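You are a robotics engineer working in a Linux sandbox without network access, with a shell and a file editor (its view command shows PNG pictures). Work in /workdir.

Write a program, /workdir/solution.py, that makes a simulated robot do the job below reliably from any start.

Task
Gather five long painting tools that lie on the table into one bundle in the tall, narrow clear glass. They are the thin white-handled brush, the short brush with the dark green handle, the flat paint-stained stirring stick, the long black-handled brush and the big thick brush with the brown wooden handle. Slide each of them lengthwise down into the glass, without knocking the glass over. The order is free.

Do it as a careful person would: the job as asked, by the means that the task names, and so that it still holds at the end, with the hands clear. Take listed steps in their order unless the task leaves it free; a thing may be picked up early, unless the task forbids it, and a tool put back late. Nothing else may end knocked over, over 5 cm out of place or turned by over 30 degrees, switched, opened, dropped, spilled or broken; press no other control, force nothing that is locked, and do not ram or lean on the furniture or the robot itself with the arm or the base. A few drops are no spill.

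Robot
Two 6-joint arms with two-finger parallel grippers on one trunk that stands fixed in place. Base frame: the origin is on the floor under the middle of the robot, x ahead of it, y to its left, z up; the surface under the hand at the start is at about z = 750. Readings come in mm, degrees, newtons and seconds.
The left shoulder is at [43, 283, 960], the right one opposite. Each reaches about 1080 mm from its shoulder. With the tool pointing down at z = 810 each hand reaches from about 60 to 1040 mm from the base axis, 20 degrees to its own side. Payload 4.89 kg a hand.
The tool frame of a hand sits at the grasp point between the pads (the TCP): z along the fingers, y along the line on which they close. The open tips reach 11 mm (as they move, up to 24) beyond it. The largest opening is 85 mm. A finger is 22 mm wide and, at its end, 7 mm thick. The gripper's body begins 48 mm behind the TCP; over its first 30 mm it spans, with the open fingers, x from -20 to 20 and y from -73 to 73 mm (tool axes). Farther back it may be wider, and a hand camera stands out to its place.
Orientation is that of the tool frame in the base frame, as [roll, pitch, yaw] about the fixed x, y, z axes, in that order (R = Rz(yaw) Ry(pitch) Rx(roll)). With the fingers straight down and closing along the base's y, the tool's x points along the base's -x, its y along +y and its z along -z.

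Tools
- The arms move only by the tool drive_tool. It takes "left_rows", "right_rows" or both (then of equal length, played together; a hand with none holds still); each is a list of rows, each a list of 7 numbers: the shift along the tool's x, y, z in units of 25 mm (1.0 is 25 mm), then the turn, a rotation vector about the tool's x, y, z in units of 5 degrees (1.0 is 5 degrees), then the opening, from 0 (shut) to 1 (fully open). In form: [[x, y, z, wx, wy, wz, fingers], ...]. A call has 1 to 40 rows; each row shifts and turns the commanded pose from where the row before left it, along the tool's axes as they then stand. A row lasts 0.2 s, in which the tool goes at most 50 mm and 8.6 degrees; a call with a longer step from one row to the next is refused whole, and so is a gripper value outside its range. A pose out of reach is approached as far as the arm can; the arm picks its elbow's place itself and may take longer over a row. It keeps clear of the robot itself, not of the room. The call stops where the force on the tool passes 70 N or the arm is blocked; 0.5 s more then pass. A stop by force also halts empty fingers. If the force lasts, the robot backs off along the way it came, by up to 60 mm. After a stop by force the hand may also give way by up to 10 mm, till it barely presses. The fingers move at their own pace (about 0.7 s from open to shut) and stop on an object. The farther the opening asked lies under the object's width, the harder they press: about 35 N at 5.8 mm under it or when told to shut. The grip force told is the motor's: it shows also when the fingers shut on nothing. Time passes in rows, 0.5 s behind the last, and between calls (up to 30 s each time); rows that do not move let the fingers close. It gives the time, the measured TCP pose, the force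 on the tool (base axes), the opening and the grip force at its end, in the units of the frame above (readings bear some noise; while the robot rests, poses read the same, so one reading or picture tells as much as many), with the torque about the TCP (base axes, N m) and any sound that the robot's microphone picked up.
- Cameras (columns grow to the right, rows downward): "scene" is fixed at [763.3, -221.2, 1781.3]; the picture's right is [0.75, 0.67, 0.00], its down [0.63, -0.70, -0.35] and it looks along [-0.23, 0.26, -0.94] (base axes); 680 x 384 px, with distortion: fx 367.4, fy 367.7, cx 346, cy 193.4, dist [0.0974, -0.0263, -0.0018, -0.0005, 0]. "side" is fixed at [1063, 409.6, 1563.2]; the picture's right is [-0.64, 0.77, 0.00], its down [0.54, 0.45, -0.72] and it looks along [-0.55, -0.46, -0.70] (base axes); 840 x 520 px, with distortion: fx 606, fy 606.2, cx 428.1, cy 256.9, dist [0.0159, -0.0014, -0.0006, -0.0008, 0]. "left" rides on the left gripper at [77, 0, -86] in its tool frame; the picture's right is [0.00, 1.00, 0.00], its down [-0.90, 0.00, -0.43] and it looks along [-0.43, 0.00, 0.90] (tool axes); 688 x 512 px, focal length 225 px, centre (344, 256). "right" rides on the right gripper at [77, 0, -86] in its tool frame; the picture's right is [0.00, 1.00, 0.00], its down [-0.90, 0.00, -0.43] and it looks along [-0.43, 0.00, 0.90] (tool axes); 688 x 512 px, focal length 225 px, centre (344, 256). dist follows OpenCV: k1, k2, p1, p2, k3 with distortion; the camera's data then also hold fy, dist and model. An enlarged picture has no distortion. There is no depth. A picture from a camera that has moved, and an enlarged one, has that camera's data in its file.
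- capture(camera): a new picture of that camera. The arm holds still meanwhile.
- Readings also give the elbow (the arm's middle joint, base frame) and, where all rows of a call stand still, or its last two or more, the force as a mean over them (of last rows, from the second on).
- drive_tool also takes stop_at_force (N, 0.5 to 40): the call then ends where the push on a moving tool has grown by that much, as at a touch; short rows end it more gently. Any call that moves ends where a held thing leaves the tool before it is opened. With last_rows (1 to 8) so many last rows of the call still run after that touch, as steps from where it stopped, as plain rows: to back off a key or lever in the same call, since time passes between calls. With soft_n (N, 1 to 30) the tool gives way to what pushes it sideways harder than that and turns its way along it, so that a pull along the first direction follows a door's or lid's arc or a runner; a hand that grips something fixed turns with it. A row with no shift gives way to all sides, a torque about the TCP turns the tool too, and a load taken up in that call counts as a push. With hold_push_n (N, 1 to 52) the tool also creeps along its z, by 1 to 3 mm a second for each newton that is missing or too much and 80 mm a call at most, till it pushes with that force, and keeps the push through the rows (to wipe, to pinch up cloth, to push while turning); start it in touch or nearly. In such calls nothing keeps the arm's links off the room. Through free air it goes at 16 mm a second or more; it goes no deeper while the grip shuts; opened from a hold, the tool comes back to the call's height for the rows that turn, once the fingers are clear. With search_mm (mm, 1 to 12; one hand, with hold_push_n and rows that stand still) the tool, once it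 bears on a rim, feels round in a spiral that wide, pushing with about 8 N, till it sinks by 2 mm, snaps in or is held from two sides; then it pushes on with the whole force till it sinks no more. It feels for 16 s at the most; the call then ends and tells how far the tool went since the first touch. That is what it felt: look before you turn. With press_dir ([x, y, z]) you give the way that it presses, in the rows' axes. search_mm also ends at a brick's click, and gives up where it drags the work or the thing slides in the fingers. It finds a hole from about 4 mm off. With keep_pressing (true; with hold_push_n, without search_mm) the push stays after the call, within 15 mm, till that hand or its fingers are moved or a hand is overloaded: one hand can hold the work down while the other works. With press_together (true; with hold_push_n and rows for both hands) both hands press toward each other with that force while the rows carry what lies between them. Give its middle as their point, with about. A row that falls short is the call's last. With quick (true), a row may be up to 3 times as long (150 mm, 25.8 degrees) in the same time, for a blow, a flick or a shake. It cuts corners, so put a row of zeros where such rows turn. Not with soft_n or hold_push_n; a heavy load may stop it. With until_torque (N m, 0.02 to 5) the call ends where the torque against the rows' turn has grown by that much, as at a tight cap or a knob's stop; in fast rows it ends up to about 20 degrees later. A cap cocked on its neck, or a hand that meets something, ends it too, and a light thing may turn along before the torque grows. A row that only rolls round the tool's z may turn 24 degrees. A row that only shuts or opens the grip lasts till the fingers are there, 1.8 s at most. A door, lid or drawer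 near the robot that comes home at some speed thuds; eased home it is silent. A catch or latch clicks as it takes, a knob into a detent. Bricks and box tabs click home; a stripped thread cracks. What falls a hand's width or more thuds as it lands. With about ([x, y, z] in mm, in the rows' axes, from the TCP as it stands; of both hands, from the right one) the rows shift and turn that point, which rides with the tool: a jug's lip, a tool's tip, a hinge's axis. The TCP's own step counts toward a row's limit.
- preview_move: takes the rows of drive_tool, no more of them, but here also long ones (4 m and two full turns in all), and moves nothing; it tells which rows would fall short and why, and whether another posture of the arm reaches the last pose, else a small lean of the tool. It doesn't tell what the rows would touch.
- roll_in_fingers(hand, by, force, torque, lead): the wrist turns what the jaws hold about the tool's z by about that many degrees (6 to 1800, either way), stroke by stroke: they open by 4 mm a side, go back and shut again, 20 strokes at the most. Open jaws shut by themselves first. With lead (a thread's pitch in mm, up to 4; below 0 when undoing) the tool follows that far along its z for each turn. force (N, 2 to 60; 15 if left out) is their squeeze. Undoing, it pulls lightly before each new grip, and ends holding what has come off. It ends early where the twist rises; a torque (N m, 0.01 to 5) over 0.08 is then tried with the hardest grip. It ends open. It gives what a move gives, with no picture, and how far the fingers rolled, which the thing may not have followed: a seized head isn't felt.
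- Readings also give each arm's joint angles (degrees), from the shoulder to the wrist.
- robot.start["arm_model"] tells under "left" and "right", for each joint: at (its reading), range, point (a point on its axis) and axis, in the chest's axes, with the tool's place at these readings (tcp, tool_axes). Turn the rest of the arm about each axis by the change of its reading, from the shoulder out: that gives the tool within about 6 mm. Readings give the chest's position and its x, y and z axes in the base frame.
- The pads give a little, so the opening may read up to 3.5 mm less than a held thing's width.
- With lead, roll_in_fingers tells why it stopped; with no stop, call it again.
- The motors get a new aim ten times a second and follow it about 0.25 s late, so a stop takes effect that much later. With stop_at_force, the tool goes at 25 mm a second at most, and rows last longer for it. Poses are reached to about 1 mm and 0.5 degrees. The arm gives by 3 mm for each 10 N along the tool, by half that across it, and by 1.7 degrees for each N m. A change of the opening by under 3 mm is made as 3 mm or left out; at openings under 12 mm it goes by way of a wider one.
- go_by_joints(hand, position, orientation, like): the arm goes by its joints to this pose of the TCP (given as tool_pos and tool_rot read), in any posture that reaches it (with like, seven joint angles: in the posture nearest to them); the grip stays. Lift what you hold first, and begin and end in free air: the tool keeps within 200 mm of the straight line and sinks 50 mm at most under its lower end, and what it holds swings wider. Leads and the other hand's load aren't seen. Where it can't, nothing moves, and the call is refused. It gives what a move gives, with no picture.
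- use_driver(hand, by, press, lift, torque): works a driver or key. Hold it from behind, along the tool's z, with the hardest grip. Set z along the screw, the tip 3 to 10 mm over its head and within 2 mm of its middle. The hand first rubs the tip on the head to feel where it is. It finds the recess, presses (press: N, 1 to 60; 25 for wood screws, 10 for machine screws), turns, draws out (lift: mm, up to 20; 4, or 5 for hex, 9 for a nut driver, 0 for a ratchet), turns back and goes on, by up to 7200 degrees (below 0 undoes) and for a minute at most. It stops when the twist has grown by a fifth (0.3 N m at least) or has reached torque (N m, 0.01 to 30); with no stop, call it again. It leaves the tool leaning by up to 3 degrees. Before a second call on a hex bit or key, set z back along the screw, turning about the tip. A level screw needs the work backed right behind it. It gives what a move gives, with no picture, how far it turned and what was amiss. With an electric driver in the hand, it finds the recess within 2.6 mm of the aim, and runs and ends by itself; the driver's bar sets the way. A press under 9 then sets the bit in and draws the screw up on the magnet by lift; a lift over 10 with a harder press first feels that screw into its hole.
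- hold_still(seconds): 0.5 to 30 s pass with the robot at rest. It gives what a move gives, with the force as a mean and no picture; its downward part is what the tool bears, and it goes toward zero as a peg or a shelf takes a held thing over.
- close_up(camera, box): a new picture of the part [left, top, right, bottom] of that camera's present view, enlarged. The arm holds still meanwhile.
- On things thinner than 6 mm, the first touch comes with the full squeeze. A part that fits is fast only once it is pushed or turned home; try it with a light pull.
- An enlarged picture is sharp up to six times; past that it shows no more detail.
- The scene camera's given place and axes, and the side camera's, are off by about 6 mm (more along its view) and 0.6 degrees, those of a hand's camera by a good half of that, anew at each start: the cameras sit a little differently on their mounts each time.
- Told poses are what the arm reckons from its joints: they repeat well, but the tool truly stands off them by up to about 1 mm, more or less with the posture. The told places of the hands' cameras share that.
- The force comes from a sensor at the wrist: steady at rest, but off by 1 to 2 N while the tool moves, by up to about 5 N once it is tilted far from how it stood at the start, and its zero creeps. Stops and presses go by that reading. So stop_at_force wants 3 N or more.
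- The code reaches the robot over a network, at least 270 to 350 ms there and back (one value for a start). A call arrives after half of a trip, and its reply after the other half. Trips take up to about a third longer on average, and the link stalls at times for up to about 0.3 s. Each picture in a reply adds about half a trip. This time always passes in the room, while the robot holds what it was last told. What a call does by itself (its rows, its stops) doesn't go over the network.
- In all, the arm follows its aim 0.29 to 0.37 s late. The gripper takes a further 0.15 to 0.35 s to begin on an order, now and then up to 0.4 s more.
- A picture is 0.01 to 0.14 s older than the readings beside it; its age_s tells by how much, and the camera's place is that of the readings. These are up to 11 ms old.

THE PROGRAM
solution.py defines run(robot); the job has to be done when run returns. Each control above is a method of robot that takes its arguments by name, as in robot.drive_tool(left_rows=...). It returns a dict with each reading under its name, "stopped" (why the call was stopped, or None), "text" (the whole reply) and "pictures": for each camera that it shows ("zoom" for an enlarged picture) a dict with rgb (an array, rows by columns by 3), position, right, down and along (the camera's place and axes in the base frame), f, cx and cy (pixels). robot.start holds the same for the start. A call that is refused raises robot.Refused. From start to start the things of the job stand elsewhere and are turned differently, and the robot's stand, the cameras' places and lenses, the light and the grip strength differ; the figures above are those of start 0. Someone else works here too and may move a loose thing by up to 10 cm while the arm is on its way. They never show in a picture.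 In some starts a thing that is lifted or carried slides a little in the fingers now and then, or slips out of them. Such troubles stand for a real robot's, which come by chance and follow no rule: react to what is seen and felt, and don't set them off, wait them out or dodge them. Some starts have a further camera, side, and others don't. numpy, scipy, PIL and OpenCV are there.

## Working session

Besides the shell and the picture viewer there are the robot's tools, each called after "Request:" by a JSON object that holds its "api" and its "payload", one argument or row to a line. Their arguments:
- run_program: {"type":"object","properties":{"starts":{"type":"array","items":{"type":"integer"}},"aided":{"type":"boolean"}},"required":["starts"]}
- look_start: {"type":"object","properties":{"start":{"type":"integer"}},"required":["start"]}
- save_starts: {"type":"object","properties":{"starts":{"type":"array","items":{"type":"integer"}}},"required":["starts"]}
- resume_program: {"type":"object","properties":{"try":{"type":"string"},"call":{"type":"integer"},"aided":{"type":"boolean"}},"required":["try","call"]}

Start 0 reads:
time_s: 0.0
left_tool_pos: [511.8, 228.7, 1156.8]
left_tool_rot: [-180.0, 0.0, -180.0]
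left_ft_force: [0.0, 0.0, 0.0]
left_moment: [0.0, 0.0, 0.0]
left_gripper_width: 85.1
left_finger_force: 0.1
left_joint angles: [7.1, -2.7, 0.0, 90.6, 87.9, 90.0, 7.1]
left_elbow: [39.1, 416.1, 1385.1]
right_tool_pos: [506.9, -239.5, 1158.7]
right_tool_rot: [180.0, 0.0, -180.0]
right_ft_force: [0.0, 0.0, 0.0]
right_moment: [0.0, 0.0, 0.0]
right_gripper_width: 85.1
right_finger_force: 0.1
right_joint angles: [5.9, -3.9, 0.0, 91.4, 87.5, 90.0, 5.9]
right_elbow: [31.2, -416.0, 1383.8]
chest position: [-0.1, -0.0, 960.0]
chest axes: [[1.0, 0.0, 0.0], [0.0, 1.0, 0.0], [0.0, 0.0, 1.0]]
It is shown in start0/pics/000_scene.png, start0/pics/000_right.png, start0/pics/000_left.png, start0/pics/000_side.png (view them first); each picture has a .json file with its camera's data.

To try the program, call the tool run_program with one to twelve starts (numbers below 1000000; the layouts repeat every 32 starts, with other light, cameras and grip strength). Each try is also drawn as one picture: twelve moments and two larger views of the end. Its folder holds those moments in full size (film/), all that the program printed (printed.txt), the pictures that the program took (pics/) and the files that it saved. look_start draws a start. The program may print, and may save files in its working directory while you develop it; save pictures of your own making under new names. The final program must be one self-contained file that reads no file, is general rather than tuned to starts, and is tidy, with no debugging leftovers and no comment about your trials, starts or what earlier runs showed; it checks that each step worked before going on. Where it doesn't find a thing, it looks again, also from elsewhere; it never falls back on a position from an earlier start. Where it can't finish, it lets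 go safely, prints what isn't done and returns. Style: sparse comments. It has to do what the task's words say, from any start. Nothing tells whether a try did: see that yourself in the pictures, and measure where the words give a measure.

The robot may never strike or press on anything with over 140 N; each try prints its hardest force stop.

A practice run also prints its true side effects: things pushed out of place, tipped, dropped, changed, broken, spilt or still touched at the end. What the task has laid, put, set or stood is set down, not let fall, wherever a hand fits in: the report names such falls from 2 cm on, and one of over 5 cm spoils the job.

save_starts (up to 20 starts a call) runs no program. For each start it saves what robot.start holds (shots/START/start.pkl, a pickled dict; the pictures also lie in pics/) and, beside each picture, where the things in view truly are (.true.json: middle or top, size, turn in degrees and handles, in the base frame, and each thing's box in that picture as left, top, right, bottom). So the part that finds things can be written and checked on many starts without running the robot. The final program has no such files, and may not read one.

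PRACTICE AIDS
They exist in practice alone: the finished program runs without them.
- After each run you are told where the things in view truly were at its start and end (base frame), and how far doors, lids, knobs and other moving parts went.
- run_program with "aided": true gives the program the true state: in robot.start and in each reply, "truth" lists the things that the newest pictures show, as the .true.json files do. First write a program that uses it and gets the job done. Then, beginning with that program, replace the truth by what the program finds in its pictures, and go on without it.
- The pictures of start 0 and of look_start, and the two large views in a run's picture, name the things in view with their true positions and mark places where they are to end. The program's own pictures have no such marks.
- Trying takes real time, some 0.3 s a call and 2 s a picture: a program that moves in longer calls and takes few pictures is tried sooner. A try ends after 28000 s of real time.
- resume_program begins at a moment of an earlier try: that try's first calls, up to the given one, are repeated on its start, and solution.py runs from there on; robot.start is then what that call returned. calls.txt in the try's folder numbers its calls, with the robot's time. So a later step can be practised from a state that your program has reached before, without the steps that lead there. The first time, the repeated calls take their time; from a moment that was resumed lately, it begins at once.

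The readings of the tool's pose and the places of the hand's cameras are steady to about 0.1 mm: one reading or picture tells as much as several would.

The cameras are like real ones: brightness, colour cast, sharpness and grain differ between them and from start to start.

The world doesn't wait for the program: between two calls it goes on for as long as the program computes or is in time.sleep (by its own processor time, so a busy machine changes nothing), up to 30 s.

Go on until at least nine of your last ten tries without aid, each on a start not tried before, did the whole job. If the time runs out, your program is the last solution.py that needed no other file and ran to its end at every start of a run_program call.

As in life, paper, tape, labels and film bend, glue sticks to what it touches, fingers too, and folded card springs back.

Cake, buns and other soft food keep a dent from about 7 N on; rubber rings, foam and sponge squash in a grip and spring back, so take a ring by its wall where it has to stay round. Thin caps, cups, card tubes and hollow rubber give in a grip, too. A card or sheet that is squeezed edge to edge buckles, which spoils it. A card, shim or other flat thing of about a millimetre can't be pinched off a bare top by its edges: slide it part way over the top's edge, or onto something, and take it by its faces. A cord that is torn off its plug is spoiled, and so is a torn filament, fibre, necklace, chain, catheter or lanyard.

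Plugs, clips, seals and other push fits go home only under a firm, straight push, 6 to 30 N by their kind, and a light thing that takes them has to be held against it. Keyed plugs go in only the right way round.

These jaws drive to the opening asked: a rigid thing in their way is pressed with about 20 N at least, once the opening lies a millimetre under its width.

```bash
cd /workdir; ls -laR . | head -60; cat start0/pics/*.json | head -150; nproc; free -g; python3 -c "import numpy, scipy, cv2, PIL; print(numpy.__version__, scipy.__version__, cv2.__version__, PIL.__version__)"; pip list 2>/dev/null
```

```text
.:
total 16
drwxr-xr-x  4 agent agent 4096 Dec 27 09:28 .
drwxr-xr-x 22 root  root  4096 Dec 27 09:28 ..
drwxr-xr-x  2 agent agent 4096 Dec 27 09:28 pics
drwxr-xr-x  3 agent agent 4096 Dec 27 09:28 start0

./pics:
total 8
drwxr-xr-x 2 agent agent 4096 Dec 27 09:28 .
drwxr-xr-x 4 agent agent 4096 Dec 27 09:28 ..

./start0:
total 12
drwxr-xr-x 3 agent agent 4096 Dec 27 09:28 .
drwxr-xr-x 4 agent agent 4096 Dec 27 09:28 ..
drwxr-xr-x 2 agent agent 4096 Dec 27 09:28 pics

./start0/pics:
total 1988
drwxr-xr-x 2 agent agent   4096 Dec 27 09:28 .
drwxr-xr-x 3 agent agent   4096 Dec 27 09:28 ..
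-rw-r--r-- 1 agent agent    194 Jan  1  1970 000_left.json
-rw-r--r-- 1 agent agent 496392 Jan  1  1970 000_left.png
-rw-r--r-- 1 agent agent    195 Jan  1  1970 000_right.json
-rw-r--r-- 1 agent agent 476803 Jan  1  1970 000_right.png
-rw-r--r-- 1 agent agent    275 Jan  1  1970 000_scene.json
-rw-r--r-- 1 agent agent 362724 Jan  1  1970 000_scene.png
-rw-r--r-- 1 agent agent    275 Jan  1  1970 000_side.json
-rw-r--r-- 1 agent agent 666003 Jan  1  1970 000_side.png
{"position": [434.5, 229.2, 1243.6], "right": [-0.0003, 1.0, 0.0008], "down": [0.9026, -0.0001, 0.4307], "along": [0.4307, 0.0008, -0.9026], "f": 225.3, "cx": 344.0, "cy": 256.0, "age_s": 0.044}{"position": [431.1, -240.2, 1245.3], "right": [-0.0002, 1.0, 0.0011], "down": [0.9025, -0.0002, 0.4305], "along": [0.4305, 0.0011, -0.9025], "f": 225.3, "cx": 344.0, "cy": 256.0, "age_s": 0.016}{"position": [763.3, -221.2, 1781.3], "right": [0.7451, 0.667, 0.0], "down": [0.6258, -0.6992, -0.3457], "along": [-0.2305, 0.2576, -0.9384], "f": 367.4, "cx": 346.0, "cy": 193.4, "fy": 367.7, "dist": [0.0974, -0.0263, -0.0018, -0.0005, 0], "model": "radial", "age_s": 0.097}{"position": [1063.0, 409.6, 1563.2], "right": [-0.6423, 0.7665, 0.0], "down": [0.5358, 0.449, -0.7151], "along": [-0.5481, -0.4593, -0.699], "f": 606.0, "cx": 428.1, "cy": 256.9, "fy": 606.2, "dist": [0.0159, -0.0014, -0.0006, -0.0008, 0], "model": "radial", "age_s": 0.068}2
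               total        used        free      shared  buff/cache   available
Mem:               3           0           3           0           0           3
Swap:              0           0           0
2.3.5 1.16.1 4.12.0 12.3.0
```

View /workdir/start0/pics/000_scene.png

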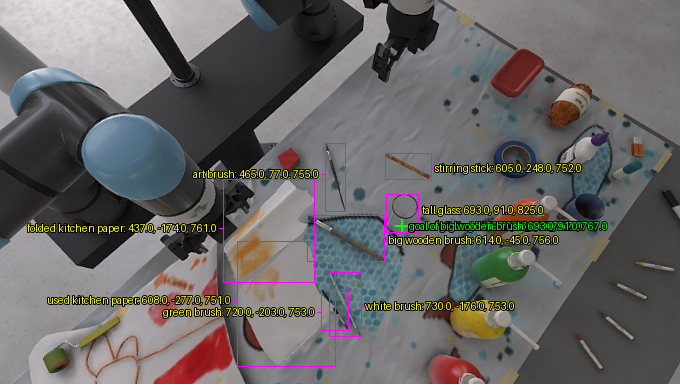

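View /workdir/start0/pics/000_side.png

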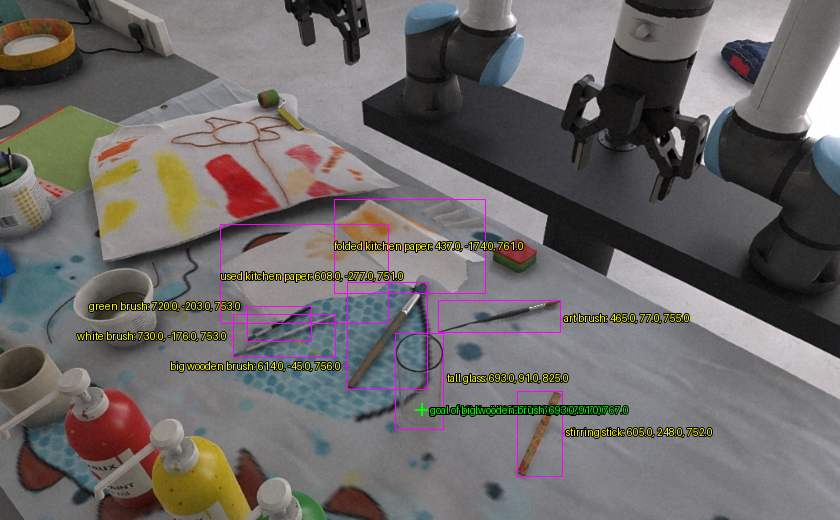

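View /workdir/start0/pics/000_left.png

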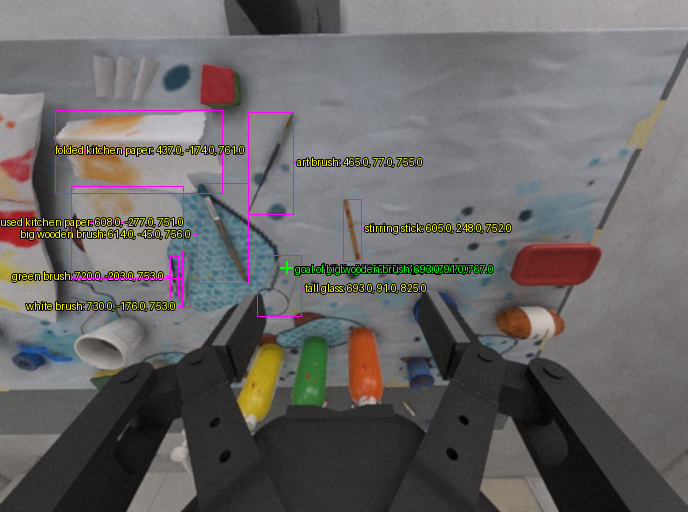

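View /workdir/start0/pics/000_right.png

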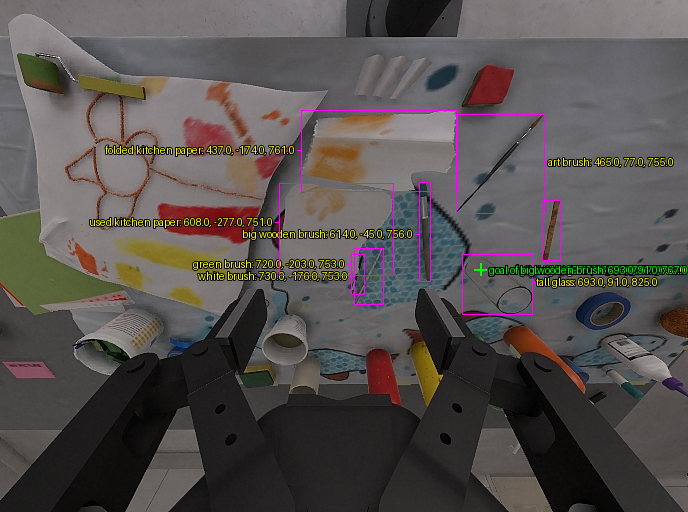

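Request:
{"api": "save_starts", "payload": {
  "starts": [0,1,2,3,4,5,6,7,8,9,10,11,12,13,14,15,16,17,18,19]
}}

```text
shots/0: start.pkl, pics/000_scene.true.json, pics/000_right.true.json, pics/000_left.true.json, pics/000_side.true.json
shots/1: start.pkl, pics/000_scene.true.json, pics/000_right.true.json, pics/000_left.true.json, pics/000_side.true.json
shots/2: start.pkl, pics/000_scene.true.json, pics/000_right.true.json, pics/000_left.true.json, pics/000_side.true.json
shots/3: start.pkl, pics/000_scene.true.json, pics/000_right.true.json, pics/000_left.true.json, pics/000_side.true.json
shots/4: start.pkl, pics/000_scene.true.json, pics/000_right.true.json, pics/000_left.true.json, pics/000_side.true.json
shots/5: start.pkl, pics/000_scene.true.json, pics/000_right.true.json, pics/000_left.true.json, pics/000_side.true.json
shots/6: start.pkl, pics/000_scene.true.json, pics/000_right.true.json, pics/000_left.true.json, pics/000_side.true.json
shots/7: start.pkl, pics/000_scene.true.json, pics/000_right.true.json, pics/000_left.true.json, pics/000_side.true.json
shots/8: start.pkl, pics/000_scene.true.json, pics/000_right.true.json, pics/000_left.true.json, pics/000_side.true.json
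shots/9: start.pkl, pics/000_scene.true.json, pics/000_right.true.json, pics/000_left.true.json, pics/000_side.true.json
shots/10: start.pkl, pics/000_scene.true.json, pics/000_right.true.json, pics/000_left.true.json, pics/000_side.true.json
shots/11: start.pkl, pics/000_scene.true.json, pics/000_right.true.json, pics/000_left.true.json, pics/000_side.true.json
shots/12: start.pkl, pics/000_scene.true.json, pics/000_right.true.json, pics/000_left.true.json, pics/000_side.true.json
shots/13: start.pkl, pics/000_scene.true.json, pics/000_right.true.json, pics/000_left.true.json, pics/000_side.true.json
shots/14: start.pkl, pics/000_scene.true.json, pics/000_right.true.json, pics/000_left.true.json, pics/000_side.true.json
shots/15: start.pkl, pics/000_scene.true.json, pics/000_right.true.json, pics/000_left.true.json, pics/000_side.true.json
shots/16: start.pkl, pics/000_scene.true.json, pics/000_right.true.json, pics/000_left.true.json, pics/000_side.true.json
shots/17: start.pkl, pics/000_scene.true.json, pics/000_right.true.json, pics/000_left.true.json, pics/000_side.true.json
shots/18: start.pkl, pics/000_scene.true.json, pics/000_right.true.json, pics/000_left.true.json, pics/000_side.true.json
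shots/19: start.pkl, pics/000_scene.true.json, pics/000_right.true.json, pics/000_left.true.json, pics/000_side.true.json
```

```bash
cd /workdir; ls shots/0 shots/0/pics; cat shots/0/pics/000_scene.true.json; echo; python3 -c "
import pickle
d=pickle.load(open('shots/0/start.pkl','rb'))
for k,v in d.items():
    if k=='pictures':
        for c,p in v.items(): print(c,{a:(b if a!='rgb' else b.shape) for a,b in p.items()})
    else: print(k,':',v)
"
```

```text
shots/0:
pics
start.pkl

shots/0/pics:
000_left.json
000_left.png
000_left.true.json
000_right.json
000_right.png
000_right.true.json
000_scene.json
000_scene.png
000_scene.true.json
000_side.json
000_side.png
000_side.true.json
{"time_s": 0.0, "things": [{"name": "white brush", "centre": [730.0, -176.0, 753.0], "size": [179.0, 6.0, 6.0], "yaw": -21.0, "tilt": 0, "foot_top_z": [750.0, 756.0], "box": [329, 272, 361, 336]}, {"name": "tall glass", "centre": [693.0, 91.0, 825.0], "size": [64.0, 62.0, 150.0], "yaw": 68.0, "tilt": 0, "foot_top_z": [750.0, 900.0], "box": [386, 194, 418, 232]}, {"name": "green brush", "centre": [720.0, -203.0, 753.0], "size": [122.0, 6.0, 5.0], "yaw": -13.0, "tilt": 0, "foot_top_z": [750.0, 755.0], "box": [321, 289, 348, 330]}, {"name": "stirring stick", "centre": [605.0, 248.0, 752.0], "size": [150.0, 12.0, 4.0], "yaw": -168.0, "tilt": 0, "foot_top_z": [750.0, 754.0], "box": [385, 153, 431, 179]}, {"name": "art brush", "centre": [465.0, 77.0, 755.0], "size": [225.0, 9.0, 10.0], "yaw": 147.0, "tilt": 0, "foot_top_z": [750.0, 760.0], "box": [325, 143, 345, 211]}, {"name": "big wooden brush", "centre": [614.0, -45.0, 756.0], "size": [247.0, 14.0, 12.0], "yaw": -168.0, "tilt": 0, "foot_top_z": [750.0, 762.0], "box": [307, 215, 384, 261]}, {"name": "folded kitchen paper", "centre": [437.0, -174.0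, 761.0], "corners": [[362.0, -23.0, 750.0], [377.0, -289.0, 751.0], [478.0, -328.0, 751.0], [491.0, -34.0, 750.0]], "top_z": 786.0, "own_corners": [[478.0, -328.0, 751.0], [502.0, -54.0, 750.0], [362.0, -23.0, 750.0], [377.0, -289.0, 751.0]], "lies_open": 1.0, "box": [223, 179, 314, 282]}, {"name": "used kitchen paper", "centre": [608.0, -277.0, 751.0], "corners": [[509.0, -352.0, 750.0], [703.0, -395.0, 750.0], [719.0, -195.0, 758.0], [531.0, -128.0, 750.0]], "top_z": 758.0, "own_corners": [[498.0, -338.0, 750.0], [703.0, -395.0, 750.0], [719.0, -195.0, 758.0], [531.0, -128.0, 750.0]], "lies_open": 1.0, "box": [237, 241, 335, 366]}]}
stopped : None
text : time_s: 0.0
left_tool_pos: [511.8, 228.7, 1156.8]
left_tool_rot: [-180.0, 0.0, -180.0]
left_ft_force: [0.0, 0.0, 0.0]
left_moment: [0.0, 0.0, 0.0]
left_gripper_width: 85.1
left_finger_force: 0.1
left_joint angles: [7.1, -2.7, 0.0, 90.6, 87.9, 90.0, 7.1]
left_elbow: [39.1, 416.1, 1385.1]
right_tool_pos: [506.9, -239.5, 1158.7]
right_tool_rot: [180.0, 0.0, -180.0]
right_ft_force: [0.0, 0.0, 0.0]
right_moment: [0.0, 0.0, 0.0]
right_gripper_width: 85.1
right_finger_force: 0.1
right_joint angles: [5.9, -3.9, 0.0, 91.4, 87.5, 90.0, 5.9]
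right_elbow: [31.2, -416.0, 1383.8]
chest position: [-0.1, -0.0, 960.0]
chest axes: [[1.0, 0.0, 0.0], [0.0, 1.0, 0.0], [0.0, 0.0, 1.0]]
time_s : 0.0
left_tool_pos : [511.8, 228.7, 1156.8]
left_tool_rot : [-180.0, 0.0, -180.0]
left_ft_force : [0.0, 0.0, 0.0]
left_moment : [0.0, 0.0, 0.0]
left_gripper_width : 85.1
left_finger_force : 0.1
left_joint angles : [7.1, -2.7, 0.0, 90.6, 87.9, 90.0, 7.1]
left_elbow : [39.1, 416.1, 1385.1]
right_tool_pos : [506.9, -239.5, 1158.7]
right_tool_rot : [180.0, 0.0, -180.0]
right_ft_force : [0.0, 0.0, 0.0]
right_moment : [0.0, 0.0, 0.0]
right_gripper_width : 85.1
right_finger_force : 0.1
right_joint angles : [5.9, -3.9, 0.0, 91.4, 87.5, 90.0, 5.9]
right_elbow : [31.2, -416.0, 1383.8]
chest position : [-0.1, -0.0, 960.0]
chest axes : [[1.0, 0.0, 0.0], [0.0, 1.0, 0.0], [0.0, 0.0, 1.0]]
scene {'position': array([ 763.3, -221.2, 1781.3]), 'right': array([0.7451, 0.667 , 0.    ]), 'down': array([ 0.6258, -0.6992, -0.3457]), 'along': array([-0.2305,  0.2576, -0.9384]), 'f': 367.4, 'cx': 346.0, 'cy': 193.4, 'fy': 367.7, 'dist': array([ 0.0974, -0.0263, -0.0018, -0.0005,  0.    ]), 'model': 'radial', 'age_s': 0.097, 'rgb': (384, 680, 3)}
right {'position': array([ 431.1, -240.2, 1245.3]), 'right': array([-2.0e-04,  1.0e+00,  1.1e-03]), 'down': array([ 9.025e-01, -2.000e-04,  4.305e-01]), 'along': array([ 0.4305,  0.0011, -0.9025]), 'f': 225.3, 'cx': 344.0, 'cy': 256.0, 'age_s': 0.016, 'rgb': (512, 688, 3)}
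left {'position': array([ 434.5,  229.2, 1243.6]), 'right': array([-3.e-04,  1.e+00,  8.e-04]), 'down': array([ 9.026e-01, -1.000e-04,  4.307e-01]), 'along': array([ 4.307e-01,  8.000e-04, -9.026e-01]), 'f': 225.3, 'cx': 344.0, 'cy': 256.0, 'age_s': 0.044, 'rgb': (512, 688, 3)}
side {'position': array([1063. ,  409.6, 1563.2]), 'right': array([-0.6423,  0.7665,  0.    ]), 'down': array([ 0.5358,  0.449 , -0.7151]), 'along': array([-0.5481, -0.4593, -0.699 ]), 'f': 606.0, 'cx': 428.1, 'cy': 256.9, 'fy': 606.2, 'dist': array([ 0.0159, -0.0014, -0.0006, -0.0008,  0.    ]), 'model': 'radial', 'age_s': 0.068, 'rgb': (520, 840, 3)}
arm_model : {'left': {'at': [7.1, -2.67, 0.0, 90.58, 87.91, 90.0, 7.09], 'range': [[-170.0, 170.0], [-95.0, 112.0], [0.0, 0.0], [2.0, 164.0], [-66.0, 273.0], [-170.0, 170.0], [-175.0, 175.0]], 'point': [[60.0, 420.0, 0.0], [43.0, 283.1, 0.0], [43.0, 283.1, 0.0], [39.5, 415.5, 424.5], [428.2, 367.1, 438.8], [412.5, 241.1, 438.8], [511.8, 228.7, 338.8]], 'axis': [[0.0, 0.0, -1.0], [0.1235, 0.9923, 0.0], [0.0, 0.0, 0.0], [0.1235, 0.9923, 0.0], [-0.1235, -0.9923, 0.0], [0.9923, -0.1235, 0.0001], [-0.0001, 0.0, 1.0]], 'slides': [False, False, False, False, False, False, False], 'tcp': [511.8, 228.7, 196.8], 'tool_axes': [[-1.0, 0.0001, -0.0001], [0.0001, 1.0, 0.0], [0.0001, 0.0, -1.0]]}, 'right': {'at': [5.85, -3.87, 0.0, 91.4, 87.52, 90.0, 5.86], 'range': [[-170.0, 170.0], [-95.0, 112.0], [0.0, 0.0], [2.0, 164.0], [-66.0, 273.0], [-170.0, 170.0], [-175.0, 175.0]], 'point': [[60.0, -420.0, 0.0], [45.9, -282.7, 0.0], [45.9, -282.7, 0.0], [30.8, -416.0, 424.0], [420.4, -376.0, 440.9], [407.4, -249.7, 440.9], [506.9, -239.5, 340.9]], 'axis': [[0.0, 0.0, 1.0], [-0.102, 0.9948, 0.0], [0.0, 0.0, 0.0], [-0.102, 0.9948, 0.0], [0.102, -0.9948, 0.0], [-0.9948, -0.102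, 0.0001], [-0.0001, 0.0, -1.0]], 'slides': [False, False, False, False, False, False, False], 'tcp': [506.9, -239.5, 198.9], 'tool_axes': [[-1.0, 0.0002, 0.0001], [0.0002, 1.0, 0.0], [-0.0001, 0.0, -1.0]]}}
```

```bash
cd /workdir; cat > lst.py <<'E'
import json,pickle,glob,sys
for s in map(int,sys.argv[1:]):
    d=pickle.load(open(f'shots/{s}/start.pkl','rb'))
    th={}
    for f in glob.glob(f'shots/{s}/pics/*.true.json'):
        for t in json.load(open(f))['things']: th[t['name']]=t
    print(s,list(d['pictures']),d['left_tool_pos'],d['right_tool_pos'],d['chest position'], [round(p['f']) for p in d['pictures'].values()], d['pictures']['scene']['position'])
    for n in sorted(th):
        t=th[n]
        print('    ',n,t['centre'],t.get('size'),t.get('yaw'),t.get('tilt'),t.get('foot_top_z'))
E
python3 lst.py $(seq 0 19)
```

```text
0 ['scene', 'right', 'left', 'side'] [511.8, 228.7, 1156.8] [506.9, -239.5, 1158.7] [-0.1, -0.0, 960.0] [367, 225, 225, 606] [ 763.3 -221.2 1781.3]
     art brush [465.0, 77.0, 755.0] [225.0, 9.0, 10.0] 147.0 0 [750.0, 760.0]
     big wooden brush [614.0, -45.0, 756.0] [247.0, 14.0, 12.0] -168.0 0 [750.0, 762.0]
     folded kitchen paper [437.0, -174.0, 761.0] None None None None
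     green brush [720.0, -203.0, 753.0] [122.0, 6.0, 5.0] -13.0 0 [750.0, 755.0]
     stirring stick [605.0, 248.0, 752.0] [150.0, 12.0, 4.0] -168.0 0 [750.0, 754.0]
     tall glass [693.0, 91.0, 825.0] [64.0, 62.0, 150.0] 68.0 0 [750.0, 900.0]
     used kitchen paper [608.0, -277.0, 751.0] None None None None
     white brush [730.0, -176.0, 753.0] [179.0, 6.0, 6.0] -21.0 0 [750.0, 756.0]
1 ['scene', 'right', 'left', 'side'] [502.4, 250.0, 1126.6] [506.3, -240.4, 1163.8] [0.1, 0.1, 960.1] [504, 225, 225, 452] [ 429.3  -16.  1907.7]
     art brush [379.0, 269.0, 755.0] [225.0, 9.0, 10.0] -94.0 0 [750.0, 760.0]
     big wooden brush [689.0, 37.0, 756.0] [247.0, 14.0, 12.0] 170.0 0 [750.0, 762.0]
     folded kitchen paper [438.0, -224.0, 762.0] None None None None
     green brush [720.0, -253.0, 753.0] [122.0, 6.0, 5.0] -13.0 0 [750.0, 755.0]
     stirring stick [737.0, 131.0, 752.0] [150.0, 12.0, 4.0] 40.0 0 [750.0, 754.0]
     tall glass [514.0, 216.0, 825.0] [64.0, 62.0, 150.0] 167.0 0 [750.0, 900.0]
     used kitchen paper [608.0, -327.0, 751.0] None None None None
     white brush [730.0, -226.0, 753.0] [179.0, 6.0, 6.0] -21.0 0 [750.0, 756.0]
2 ['scene', 'right', 'left', 'side'] [543.9, 287.8, 1114.4] [461.7, -108.5, 1192.3] [-0.0, 0.0, 960.0] [386, 225, 225, 698] [ 619.3   28.  1906.2]
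     art brush [414.0, 394.0, 755.0] [225.0, 9.0, 10.0] 34.0 0 [750.0, 760.0]
     big wooden brush [719.0, 132.0, 756.0] [247.0, 14.0, 12.0] -88.0 0 [750.0, 762.0]
     folded kitchen paper [438.0, -124.0, 762.0] None None None None
     green brush [720.0, -153.0, 753.0] [122.0, 6.0, 5.0] -13.0 0 [750.0, 755.0]
     orange paint pump [944.0, 325.0, 988.0] None None None None
     stirring stick [601.0, 277.0, 752.0] [150.0, 12.0, 4.0] 32.0 0 [750.0, 754.0]
     tall glass [454.0, 134.0, 825.0] [64.0, 62.0, 150.0] 29.0 0 [750.0, 900.0]
     white brush [730.0, -126.0, 753.0] [179.0, 6.0, 6.0] -21.0 0 [750.0, 756.0]
3 ['scene', 'right', 'left', 'side'] [490.5, 271.9, 1113.2] [593.1, -210.8, 1123.7] [-0.2, -0.0, 960.0] [296, 225, 225, 505] [ 294.8   21.3 1915.3]
     art brush [496.0, 288.0, 755.0] [225.0, 9.0, 10.0] 140.0 0 [750.0, 760.0]
     big wooden brush [779.0, -29.0, 756.0] [247.0, 14.0, 12.0] -33.0 0 [750.0, 762.0]
     folded kitchen paper [438.0, -174.0, 762.0] None None None None
     green brush [720.0, -203.0, 753.0] [122.0, 6.0, 5.0] -13.0 0 [750.0, 755.0]
     stirring stick [321.0, 197.0, 752.0] [150.0, 12.0, 4.0] -160.0 0 [750.0, 754.0]
     tall glass [817.0, 111.0, 825.0] [64.0, 62.0, 150.0] 0.0 0 [750.0, 900.0]
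     used kitchen paper [608.0, -277.0, 751.0] None None None None
     white brush [730.0, -176.0, 753.0] [179.0, 6.0, 6.0] -21.0 0 [750.0, 756.0]
4 ['scene', 'right', 'left', 'side'] [513.8, 223.3, 1126.4] [520.7, -208.9, 1147.6] [-0.1, 0.0, 959.8] [390, 225, 225, 532] [ 808.2  297.7 1795.1]
     art brush [577.0, 116.0, 755.0] [225.0, 9.0, 10.0] -163.0 0 [750.0, 760.0]
     big wooden brush [701.0, -1.0, 756.0] [247.0, 14.0, 12.0] -10.0 0 [750.0, 762.0]
     folded kitchen paper [438.0, -174.0, 762.0] None None None None
     green brush [720.0, -203.0, 753.0] [122.0, 6.0, 5.0] -13.0 0 [750.0, 755.0]
     pleated white paper [317.0, -157.0, 756.0] None None None None
     stirring stick [730.0, 306.0, 752.0] [150.0, 12.0, 4.0] -136.0 0 [750.0, 754.0]
     tall glass [737.0, 114.0, 825.0] [64.0, 62.0, 150.0] -179.0 0 [750.0, 900.0]
     used kitchen paper [608.0, -277.0, 751.0] None None None None
     white brush [730.0, -176.0, 753.0] [179.0, 6.0, 6.0] -21.0 0 [750.0, 756.0]
5 ['scene', 'right', 'left', 'side'] [502.0, 249.4, 1216.8] [453.5, -140.2, 1189.1] [0.1, 0.1, 960.1] [504, 225, 225, 566] [ 733.4   94.3 1858.5]
     art brush [433.0, 305.0, 755.0] [225.0, 9.0, 10.0] 81.0 0 [750.0, 760.0]
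     big wooden brush [602.0, 71.0, 756.0] [247.0, 14.0, 12.0] 84.0 0 [750.0, 762.0]
     folded kitchen paper [438.0, -124.0, 762.0] None None None None
     green brush [720.0, -153.0, 753.0] [122.0, 6.0, 5.0] -13.0 0 [750.0, 755.0]
     stirring stick [578.0, 232.0, 752.0] [150.0, 12.0, 4.0] -170.0 0 [750.0, 754.0]
     tall glass [708.0, 97.0, 825.0] [64.0, 62.0, 150.0] -53.0 0 [750.0, 900.0]
     white brush [730.0, -126.0, 753.0] [179.0, 6.0, 6.0] -21.0 0 [750.0, 756.0]
6 ['scene', 'right', 'left', 'side'] [527.7, 189.0, 1190.0] [521.7, -205.5, 1188.3] [-0.0, -0.1, 959.9] [358, 225, 225, 701] [ 531.6  -74.7 1935.9]
     art brush [351.0, 307.0, 755.0] [225.0, 9.0, 10.0] -31.0 0 [750.0, 760.0]
     big wooden brush [550.0, 62.0, 756.0] [247.0, 14.0, 12.0] 23.0 0 [750.0, 762.0]
     folded kitchen paper [388.0, -224.0, 762.0] None None None None
     green brush [670.0, -253.0, 753.0] [122.0, 6.0, 5.0] -13.0 0 [750.0, 755.0]
     orange paint pump [894.0, 225.0, 988.0] None None None None
     stirring stick [346.0, 161.0, 752.0] [150.0, 12.0, 4.0] 121.0 0 [750.0, 754.0]
     tall glass [563.0, -48.0, 825.0] [64.0, 62.0, 150.0] 67.0 0 [750.0, 900.0]
     white brush [680.0, -226.0, 753.0] [179.0, 6.0, 6.0] -21.0 0 [750.0, 756.0]
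7 ['scene', 'right', 'left', 'side'] [532.8, 173.2, 1169.7] [485.0, -280.9, 1210.4] [0.2, 0.0, 959.9] [478, 225, 225, 584] [ 620.4  -67.8 1847.9]
     art brush [378.0, 105.0, 755.0] [225.0, 9.0, 10.0] -49.0 0 [750.0, 760.0]
     big wooden brush [734.0, -6.0, 756.0] [247.0, 14.0, 12.0] 85.0 0 [750.0, 762.0]
     green brush [720.0, -253.0, 753.0] [122.0, 6.0, 5.0] -13.0 0 [750.0, 755.0]
     stirring stick [544.0, 30.0, 752.0] [150.0, 12.0, 4.0] -122.0 0 [750.0, 754.0]
     tall glass [572.0, -129.0, 825.0] [64.0, 62.0, 150.0] 172.0 0 [750.0, 900.0]
     white brush [730.0, -226.0, 753.0] [179.0, 6.0, 6.0] -21.0 0 [750.0, 756.0]
8 ['scene', 'right', 'left', 'side'] [619.8, 208.7, 1116.5] [485.1, -280.6, 1180.0] [0.1, -0.0, 959.9] [417, 225, 225, 477] [ 222.  -129.5 1894.9]
     art brush [498.0, 58.0, 755.0] [225.0, 9.0, 10.0] 125.0 0 [750.0, 760.0]
     big wooden brush [722.0, -93.0, 756.0] [247.0, 14.0, 12.0] -164.0 0 [750.0, 762.0]
     folded kitchen paper [438.0, -224.0, 762.0] None None None None
     green brush [720.0, -253.0, 753.0] [122.0, 6.0, 5.0] -13.0 0 [750.0, 755.0]
     green paint pump [974.0, 90.0, 988.0] None None None None
     orange paint bottle [930.0, 225.0, 851.0] [80.0, 80.0, 203.0] 90.0 0 [750.0, 953.0]
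     orange paint pump [944.0, 225.0, 988.0] None None None None
     stirring stick [320.0, 69.0, 752.0] [150.0, 12.0, 4.0] 6.0 0 [750.0, 754.0]
     tall glass [583.0, 220.0, 825.0] [64.0, 62.0, 150.0] -72.0 0 [750.0, 900.0]
     used kitchen paper [608.0, -327.0, 751.0] None None None None
     white brush [730.0, -226.0, 753.0] [179.0, 6.0, 6.0] -21.0 0 [750.0, 756.0]
9 ['scene', 'right', 'left', 'side'] [523.4, 201.1, 1153.3] [557.2, -263.0, 1115.9] [-0.2, 0.1, 960.1] [504, 225, 225, 701] [ 834.2  208.1 1845.2]
     art brush [519.0, 133.0, 755.0] [225.0, 9.0, 10.0] 108.0 0 [750.0, 760.0]
     big wooden brush [596.0, -99.0, 756.0] [247.0, 14.0, 12.0] 166.0 0 [750.0, 762.0]
     folded kitchen paper [438.0, -224.0, 762.0] None None None None
     green brush [720.0, -253.0, 753.0] [122.0, 6.0, 5.0] -13.0 0 [750.0, 755.0]
     pleated white paper [317.0, -207.0, 756.0] None None None None
     stirring stick [514.0, 314.0, 752.0] [150.0, 12.0, 4.0] -143.0 0 [750.0, 754.0]
     tall glass [795.0, 69.0, 825.0] [64.0, 62.0, 150.0] -108.0 0 [750.0, 900.0]
     used kitchen paper [608.0, -327.0, 751.0] None None None None
     white brush [730.0, -226.0, 753.0] [179.0, 6.0, 6.0] -21.0 0 [750.0, 756.0]
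10 ['scene', 'right', 'left', 'side'] [518.6, 213.2, 1204.7] [516.3, -217.8, 1142.0] [-0.1, 0.1, 960.0] [425, 225, 225, 654] [ 664.1   -8.5 1884.4]
     art brush [385.0, 224.0, 755.0] [225.0, 9.0, 10.0] 6.0 0 [750.0, 760.0]
     big wooden brush [728.0, -102.0, 756.0] [247.0, 14.0, 12.0] -152.0 0 [750.0, 762.0]
     folded kitchen paper [438.0, -224.0, 762.0] None None None None
     green brush [720.0, -253.0, 753.0] [122.0, 6.0, 5.0] -13.0 0 [750.0, 755.0]
     pleated white paper [317.0, -207.0, 756.0] None None None None
     stirring stick [718.0, 100.0, 752.0] [150.0, 12.0, 4.0] -88.0 0 [750.0, 754.0]
     tall glass [825.0, 118.0, 825.0] [64.0, 62.0, 150.0] -51.0 0 [750.0, 900.0]
     used kitchen paper [608.0, -327.0, 751.0] None None None None
     white brush [730.0, -226.0, 753.0] [179.0, 6.0, 6.0] -21.0 0 [750.0, 756.0]
11 ['scene', 'right', 'left', 'side'] [544.0, 135.1, 1152.6] [613.4, -256.1, 1140.7] [-0.0, -0.1, 960.1] [360, 225, 225, 701] [ 625.1 -107.6 1846.1]
     art brush [304.0, 98.0, 755.0] [225.0, 9.0, 10.0] 47.0 0 [750.0, 760.0]
     big wooden brush [514.0, -8.0, 756.0] [247.0, 14.0, 12.0] -25.0 0 [750.0, 762.0]
     folded kitchen paper [388.0, -224.0, 762.0] None None None None
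     green brush [670.0, -253.0, 753.0] [122.0, 6.0, 5.0] -13.0 0 [750.0, 755.0]
     green paint pump [924.0, 90.0, 988.0] None None None None
     orange paint pump [894.0, 225.0, 988.0] None None None None
     red paint pump [984.0, -180.0, 988.0] None None None None
     stirring stick [657.0, -51.0, 752.0] [150.0, 12.0, 4.0] 76.0 0 [750.0, 754.0]
     tall glass [496.0, 123.0, 825.0] [64.0, 62.0, 150.0] 97.0 0 [750.0, 900.0]
     used kitchen paper [558.0, -327.0, 751.0] None None None None
     white brush [680.0, -226.0, 753.0] [179.0, 6.0, 6.0] -21.0 0 [750.0, 756.0]
     yellow paint pump [954.0, -45.0, 988.0] None None None None
12 ['scene', 'right', 'left', 'side'] [640.8, 345.4, 1112.3] [516.8, -217.0, 1208.2] [-0.1, 0.0, 960.1] [504, 225, 225, 578] [ 704.1  105.4 1865.4]
     art brush [416.0, 276.0, 755.0] [225.0, 9.0, 10.0] 6.0 0 [750.0, 760.0]
     big wooden brush [595.0, 5.0, 756.0] [247.0, 14.0, 12.0] 117.0 0 [750.0, 762.0]
     green brush [720.0, -203.0, 753.0] [122.0, 6.0, 5.0] -13.0 0 [750.0, 755.0]
     green paint pump [974.0, 140.0, 988.0] None None None None
     masking tape [830.0, 470.0, 762.0] [112.0, 112.0, 25.0] 90.0 0 [750.0, 775.0]
     orange paint bottle [930.0, 275.0, 851.0] [80.0, 80.0, 203.0] 90.0 0 [750.0, 953.0]
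     orange paint pump [944.0, 275.0, 988.0] None None None None
     stirring stick [667.0, 334.0, 752.0] [150.0, 12.0, 4.0] -18.0 0 [750.0, 754.0]
     tall glass [809.0, 25.0, 825.0] [64.0, 62.0, 150.0] 14.0 0 [750.0, 900.0]
     white brush [730.0, -176.0, 753.0] [179.0, 6.0, 6.0] -21.0 0 [750.0, 756.0]
13 ['scene', 'right', 'left', 'side'] [488.5, 275.0, 1129.7] [462.1, -106.4, 1214.5] [0.2, 0.1, 959.9] [349, 225, 225, 516] [ 849.7 -153.  1810.3]
     art brush [385.0, 245.0, 755.0] [225.0, 9.0, 10.0] -103.0 0 [750.0, 760.0]
     big wooden brush [864.0, 13.0, 756.0] [247.0, 14.0, 12.0] -40.0 0 [750.0, 762.0]
     green brush [770.0, -153.0, 753.0] [122.0, 6.0, 5.0] -13.0 0 [750.0, 755.0]
     sponge with red paint [385.0, 67.0, 765.0] None None None None
     stirring stick [617.0, 353.0, 752.0] [150.0, 12.0, 4.0] -99.0 0 [750.0, 754.0]
     tall glass [775.0, 206.0, 825.0] [64.0, 62.0, 150.0] -58.0 0 [750.0, 900.0]
     white brush [780.0, -126.0, 753.0] [179.0, 6.0, 6.0] -21.0 0 [750.0, 756.0]
14 ['scene', 'right', 'left', 'side'] [526.0, 193.6, 1200.5] [514.0, -224.4, 1181.5] [-0.1, 0.0, 959.9] [473, 225, 225, 634] [ 299.3   11.2 1815.7]
     art brush [385.0, 194.0, 755.0] [225.0, 9.0, 10.0] -90.0 0 [750.0, 760.0]
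     big wooden brush [731.0, -117.0, 756.0] [247.0, 14.0, 12.0] -159.0 0 [750.0, 762.0]
     folded kitchen paper [388.0, -224.0, 762.0] None None None None
     green brush [670.0, -253.0, 753.0] [122.0, 6.0, 5.0] -13.0 0 [750.0, 755.0]
     orange paint pump [894.0, 225.0, 988.0] None None None None
     stirring stick [518.0, 193.0, 752.0] [150.0, 12.0, 4.0] 174.0 0 [750.0, 754.0]
     tall glass [523.0, 59.0, 825.0] [64.0, 62.0, 150.0] -13.0 0 [750.0, 900.0]
     used kitchen paper [558.0, -327.0, 751.0] None None None None
     white brush [680.0, -226.0, 753.0] [179.0, 6.0, 6.0] -21.0 0 [750.0, 756.0]
15 ['scene', 'right', 'left', 'side'] [497.2, 258.1, 1160.8] [530.7, -181.1, 1114.4] [0.1, 0.2, 960.1] [381, 225, 225, 537] [ 391.4   93.6 1857.7]
     art brush [311.0, 257.0, 755.0] [225.0, 9.0, 10.0] -81.0 0 [750.0, 760.0]
     big wooden brush [592.0, -27.0, 756.0] [247.0, 14.0, 12.0] 179.0 0 [750.0, 762.0]
     folded kitchen paper [438.0, -124.0, 762.0] None None None None
     green brush [720.0, -153.0, 753.0] [122.0, 6.0, 5.0] -13.0 0 [750.0, 755.0]
     pleated white paper [317.0, -107.0, 756.0] None None None None
     stirring stick [746.0, 359.0, 752.0] [150.0, 12.0, 4.0] 84.0 0 [750.0, 754.0]
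     tall glass [842.0, 193.0, 825.0] [64.0, 62.0, 150.0] 103.0 0 [750.0, 900.0]
     used kitchen paper [608.0, -227.0, 751.0] None None None None
     white brush [730.0, -126.0, 753.0] [179.0, 6.0, 6.0] -21.0 0 [750.0, 756.0]
16 ['scene', 'right', 'left', 'side'] [527.5, 312.6, 1136.1] [448.6, -154.2, 1213.1] [0.0, 0.1, 960.0] [438, 225, 225, 562] [ 882.6  -12.1 1815.4]
     art brush [359.0, 294.0, 755.0] [225.0, 9.0, 10.0] 67.0 0 [750.0, 760.0]
     big wooden brush [644.0, 65.0, 756.0] [247.0, 14.0, 12.0] -100.0 0 [750.0, 762.0]
     green brush [670.0, -153.0, 753.0] [122.0, 6.0, 5.0] -13.0 0 [750.0, 755.0]
     green paint pump [924.0, 190.0, 988.0] None None None None
     orange paint pump [894.0, 325.0, 988.0] None None None None
     stirring stick [554.0, 293.0, 752.0] [150.0, 12.0, 4.0] 133.0 0 [750.0, 754.0]
     tall glass [787.0, 65.0, 825.0] [64.0, 62.0, 150.0] 20.0 0 [750.0, 900.0]
     white brush [680.0, -126.0, 753.0] [179.0, 6.0, 6.0] -21.0 0 [750.0, 756.0]
17 ['scene', 'right', 'left', 'side'] [614.8, 247.8, 1119.5] [529.9, -182.3, 1140.6] [0.1, -0.1, 960.1] [342, 225, 225, 438] [ 392.9   78.2 1858.3]
     art brush [559.0, 77.0, 755.0] [225.0, 9.0, 10.0] 99.0 0 [750.0, 760.0]
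     big wooden brush [744.0, -82.0, 756.0] [247.0, 14.0, 12.0] 1.0 0 [750.0, 762.0]
     folded kitchen paper [388.0, -174.0, 762.0] None None None None
     green brush [670.0, -203.0, 753.0] [122.0, 6.0, 5.0] -13.0 0 [750.0, 755.0]
     green paint bottle [910.0, 140.0, 851.0] [80.0, 80.0, 203.0] 90.0 0 [750.0, 953.0]
     green paint pump [924.0, 140.0, 988.0] None None None None
     orange paint bottle [880.0, 275.0, 851.0] [80.0, 80.0, 203.0] 90.0 0 [750.0, 953.0]
     orange paint pump [894.0, 275.0, 988.0] None None None None
     stirring stick [665.0, 141.0, 752.0] [150.0, 12.0, 4.0] -174.0 0 [750.0, 754.0]
     tall glass [459.0, 252.0, 825.0] [64.0, 62.0, 150.0] -120.0 0 [750.0, 900.0]
     used kitchen paper [558.0, -277.0, 751.0] None None None None
     white brush [680.0, -176.0, 753.0] [179.0, 6.0, 6.0] -21.0 0 [750.0, 756.0]
     yellow paint pump [954.0, 5.0, 988.0] None None None None
18 ['scene', 'right', 'left', 'side'] [564.9, 296.8, 1177.5] [454.6, -135.5, 1207.8] [-0.1, 0.2, 959.9] [427, 225, 225, 466] [ 504.    55.2 1889.5]
     art brush [340.0, 236.0, 755.0] [225.0, 9.0, 10.0] -76.0 0 [750.0, 760.0]
     big wooden brush [851.0, 99.0, 756.0] [247.0, 14.0, 12.0] -65.0 0 [750.0, 762.0]
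     folded kitchen paper [488.0, -124.0, 762.0] None None None None
     green brush [770.0, -153.0, 753.0] [122.0, 6.0, 5.0] -13.0 0 [750.0, 755.0]
     stirring stick [493.0, 325.0, 752.0] [150.0, 12.0, 4.0] 95.0 0 [750.0, 754.0]
     tall glass [504.0, 104.0, 825.0] [64.0, 62.0, 150.0] -22.0 0 [750.0, 900.0]
     white brush [780.0, -126.0, 753.0] [179.0, 6.0, 6.0] -21.0 0 [750.0, 756.0]
19 ['scene', 'right', 'left', 'side'] [506.6, 241.2, 1158.4] [458.5, -120.8, 1180.1] [0.0, -0.1, 960.0] [393, 225, 225, 701] [ 660.2   69.8 1846. ]
     art brush [388.0, 197.0, 755.0] [225.0, 9.0, 10.0] 169.0 0 [750.0, 760.0]
     big wooden brush [559.0, 60.0, 756.0] [247.0, 14.0, 12.0] 2.0 0 [750.0, 762.0]
     folded kitchen paper [438.0, -124.0, 762.0] None None None None
     green brush [720.0, -153.0, 753.0] [122.0, 6.0, 5.0] -13.0 0 [750.0, 755.0]
     pleated white paper [317.0, -107.0, 756.0] None None None None
     stirring stick [678.0, 110.0, 752.0] [150.0, 12.0, 4.0] -169.0 0 [750.0, 754.0]
     tall glass [746.0, 235.0, 825.0] [64.0, 62.0, 150.0] 141.0 0 [750.0, 900.0]
     white brush [730.0, -126.0, 753.0] [179.0, 6.0, 6.0] -21.0 0 [750.0, 756.0]
```

Request:
{"api": "save_starts", "payload": {
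  "starts": [20,21,22,23,24,25,26,27,28,29,30,31]
}}

```text
shots/20: start.pkl, pics/000_scene.true.json, pics/000_right.true.json, pics/000_left.true.json, pics/000_side.true.json
shots/21: start.pkl, pics/000_scene.true.json, pics/000_right.true.json, pics/000_left.true.json, pics/000_side.true.json
shots/22: start.pkl, pics/000_scene.true.json, pics/000_right.true.json, pics/000_left.true.json, pics/000_side.true.json
shots/23: start.pkl, pics/000_scene.true.json, pics/000_right.true.json, pics/000_left.true.json, pics/000_side.true.json
shots/24: start.pkl, pics/000_scene.true.json, pics/000_right.true.json, pics/000_left.true.json, pics/000_side.true.json
shots/25: start.pkl, pics/000_scene.true.json, pics/000_right.true.json, pics/000_left.true.json, pics/000_side.true.json
shots/26: start.pkl, pics/000_scene.true.json, pics/000_right.true.json, pics/000_left.true.json, pics/000_side.true.json
shots/27: start.pkl, pics/000_scene.true.json, pics/000_right.true.json, pics/000_left.true.json, pics/000_side.true.json
shots/28: start.pkl, pics/000_scene.true.json, pics/000_right.true.json, pics/000_left.true.json, pics/000_side.true.json
shots/29: start.pkl, pics/000_scene.true.json, pics/000_right.true.json, pics/000_left.true.json, pics/000_side.true.json
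shots/30: start.pkl, pics/000_scene.true.json, pics/000_right.true.json, pics/000_left.true.json, pics/000_side.true.json
shots/31: start.pkl, pics/000_scene.true.json, pics/000_right.true.json, pics/000_left.true.json, pics/000_side.true.json
```

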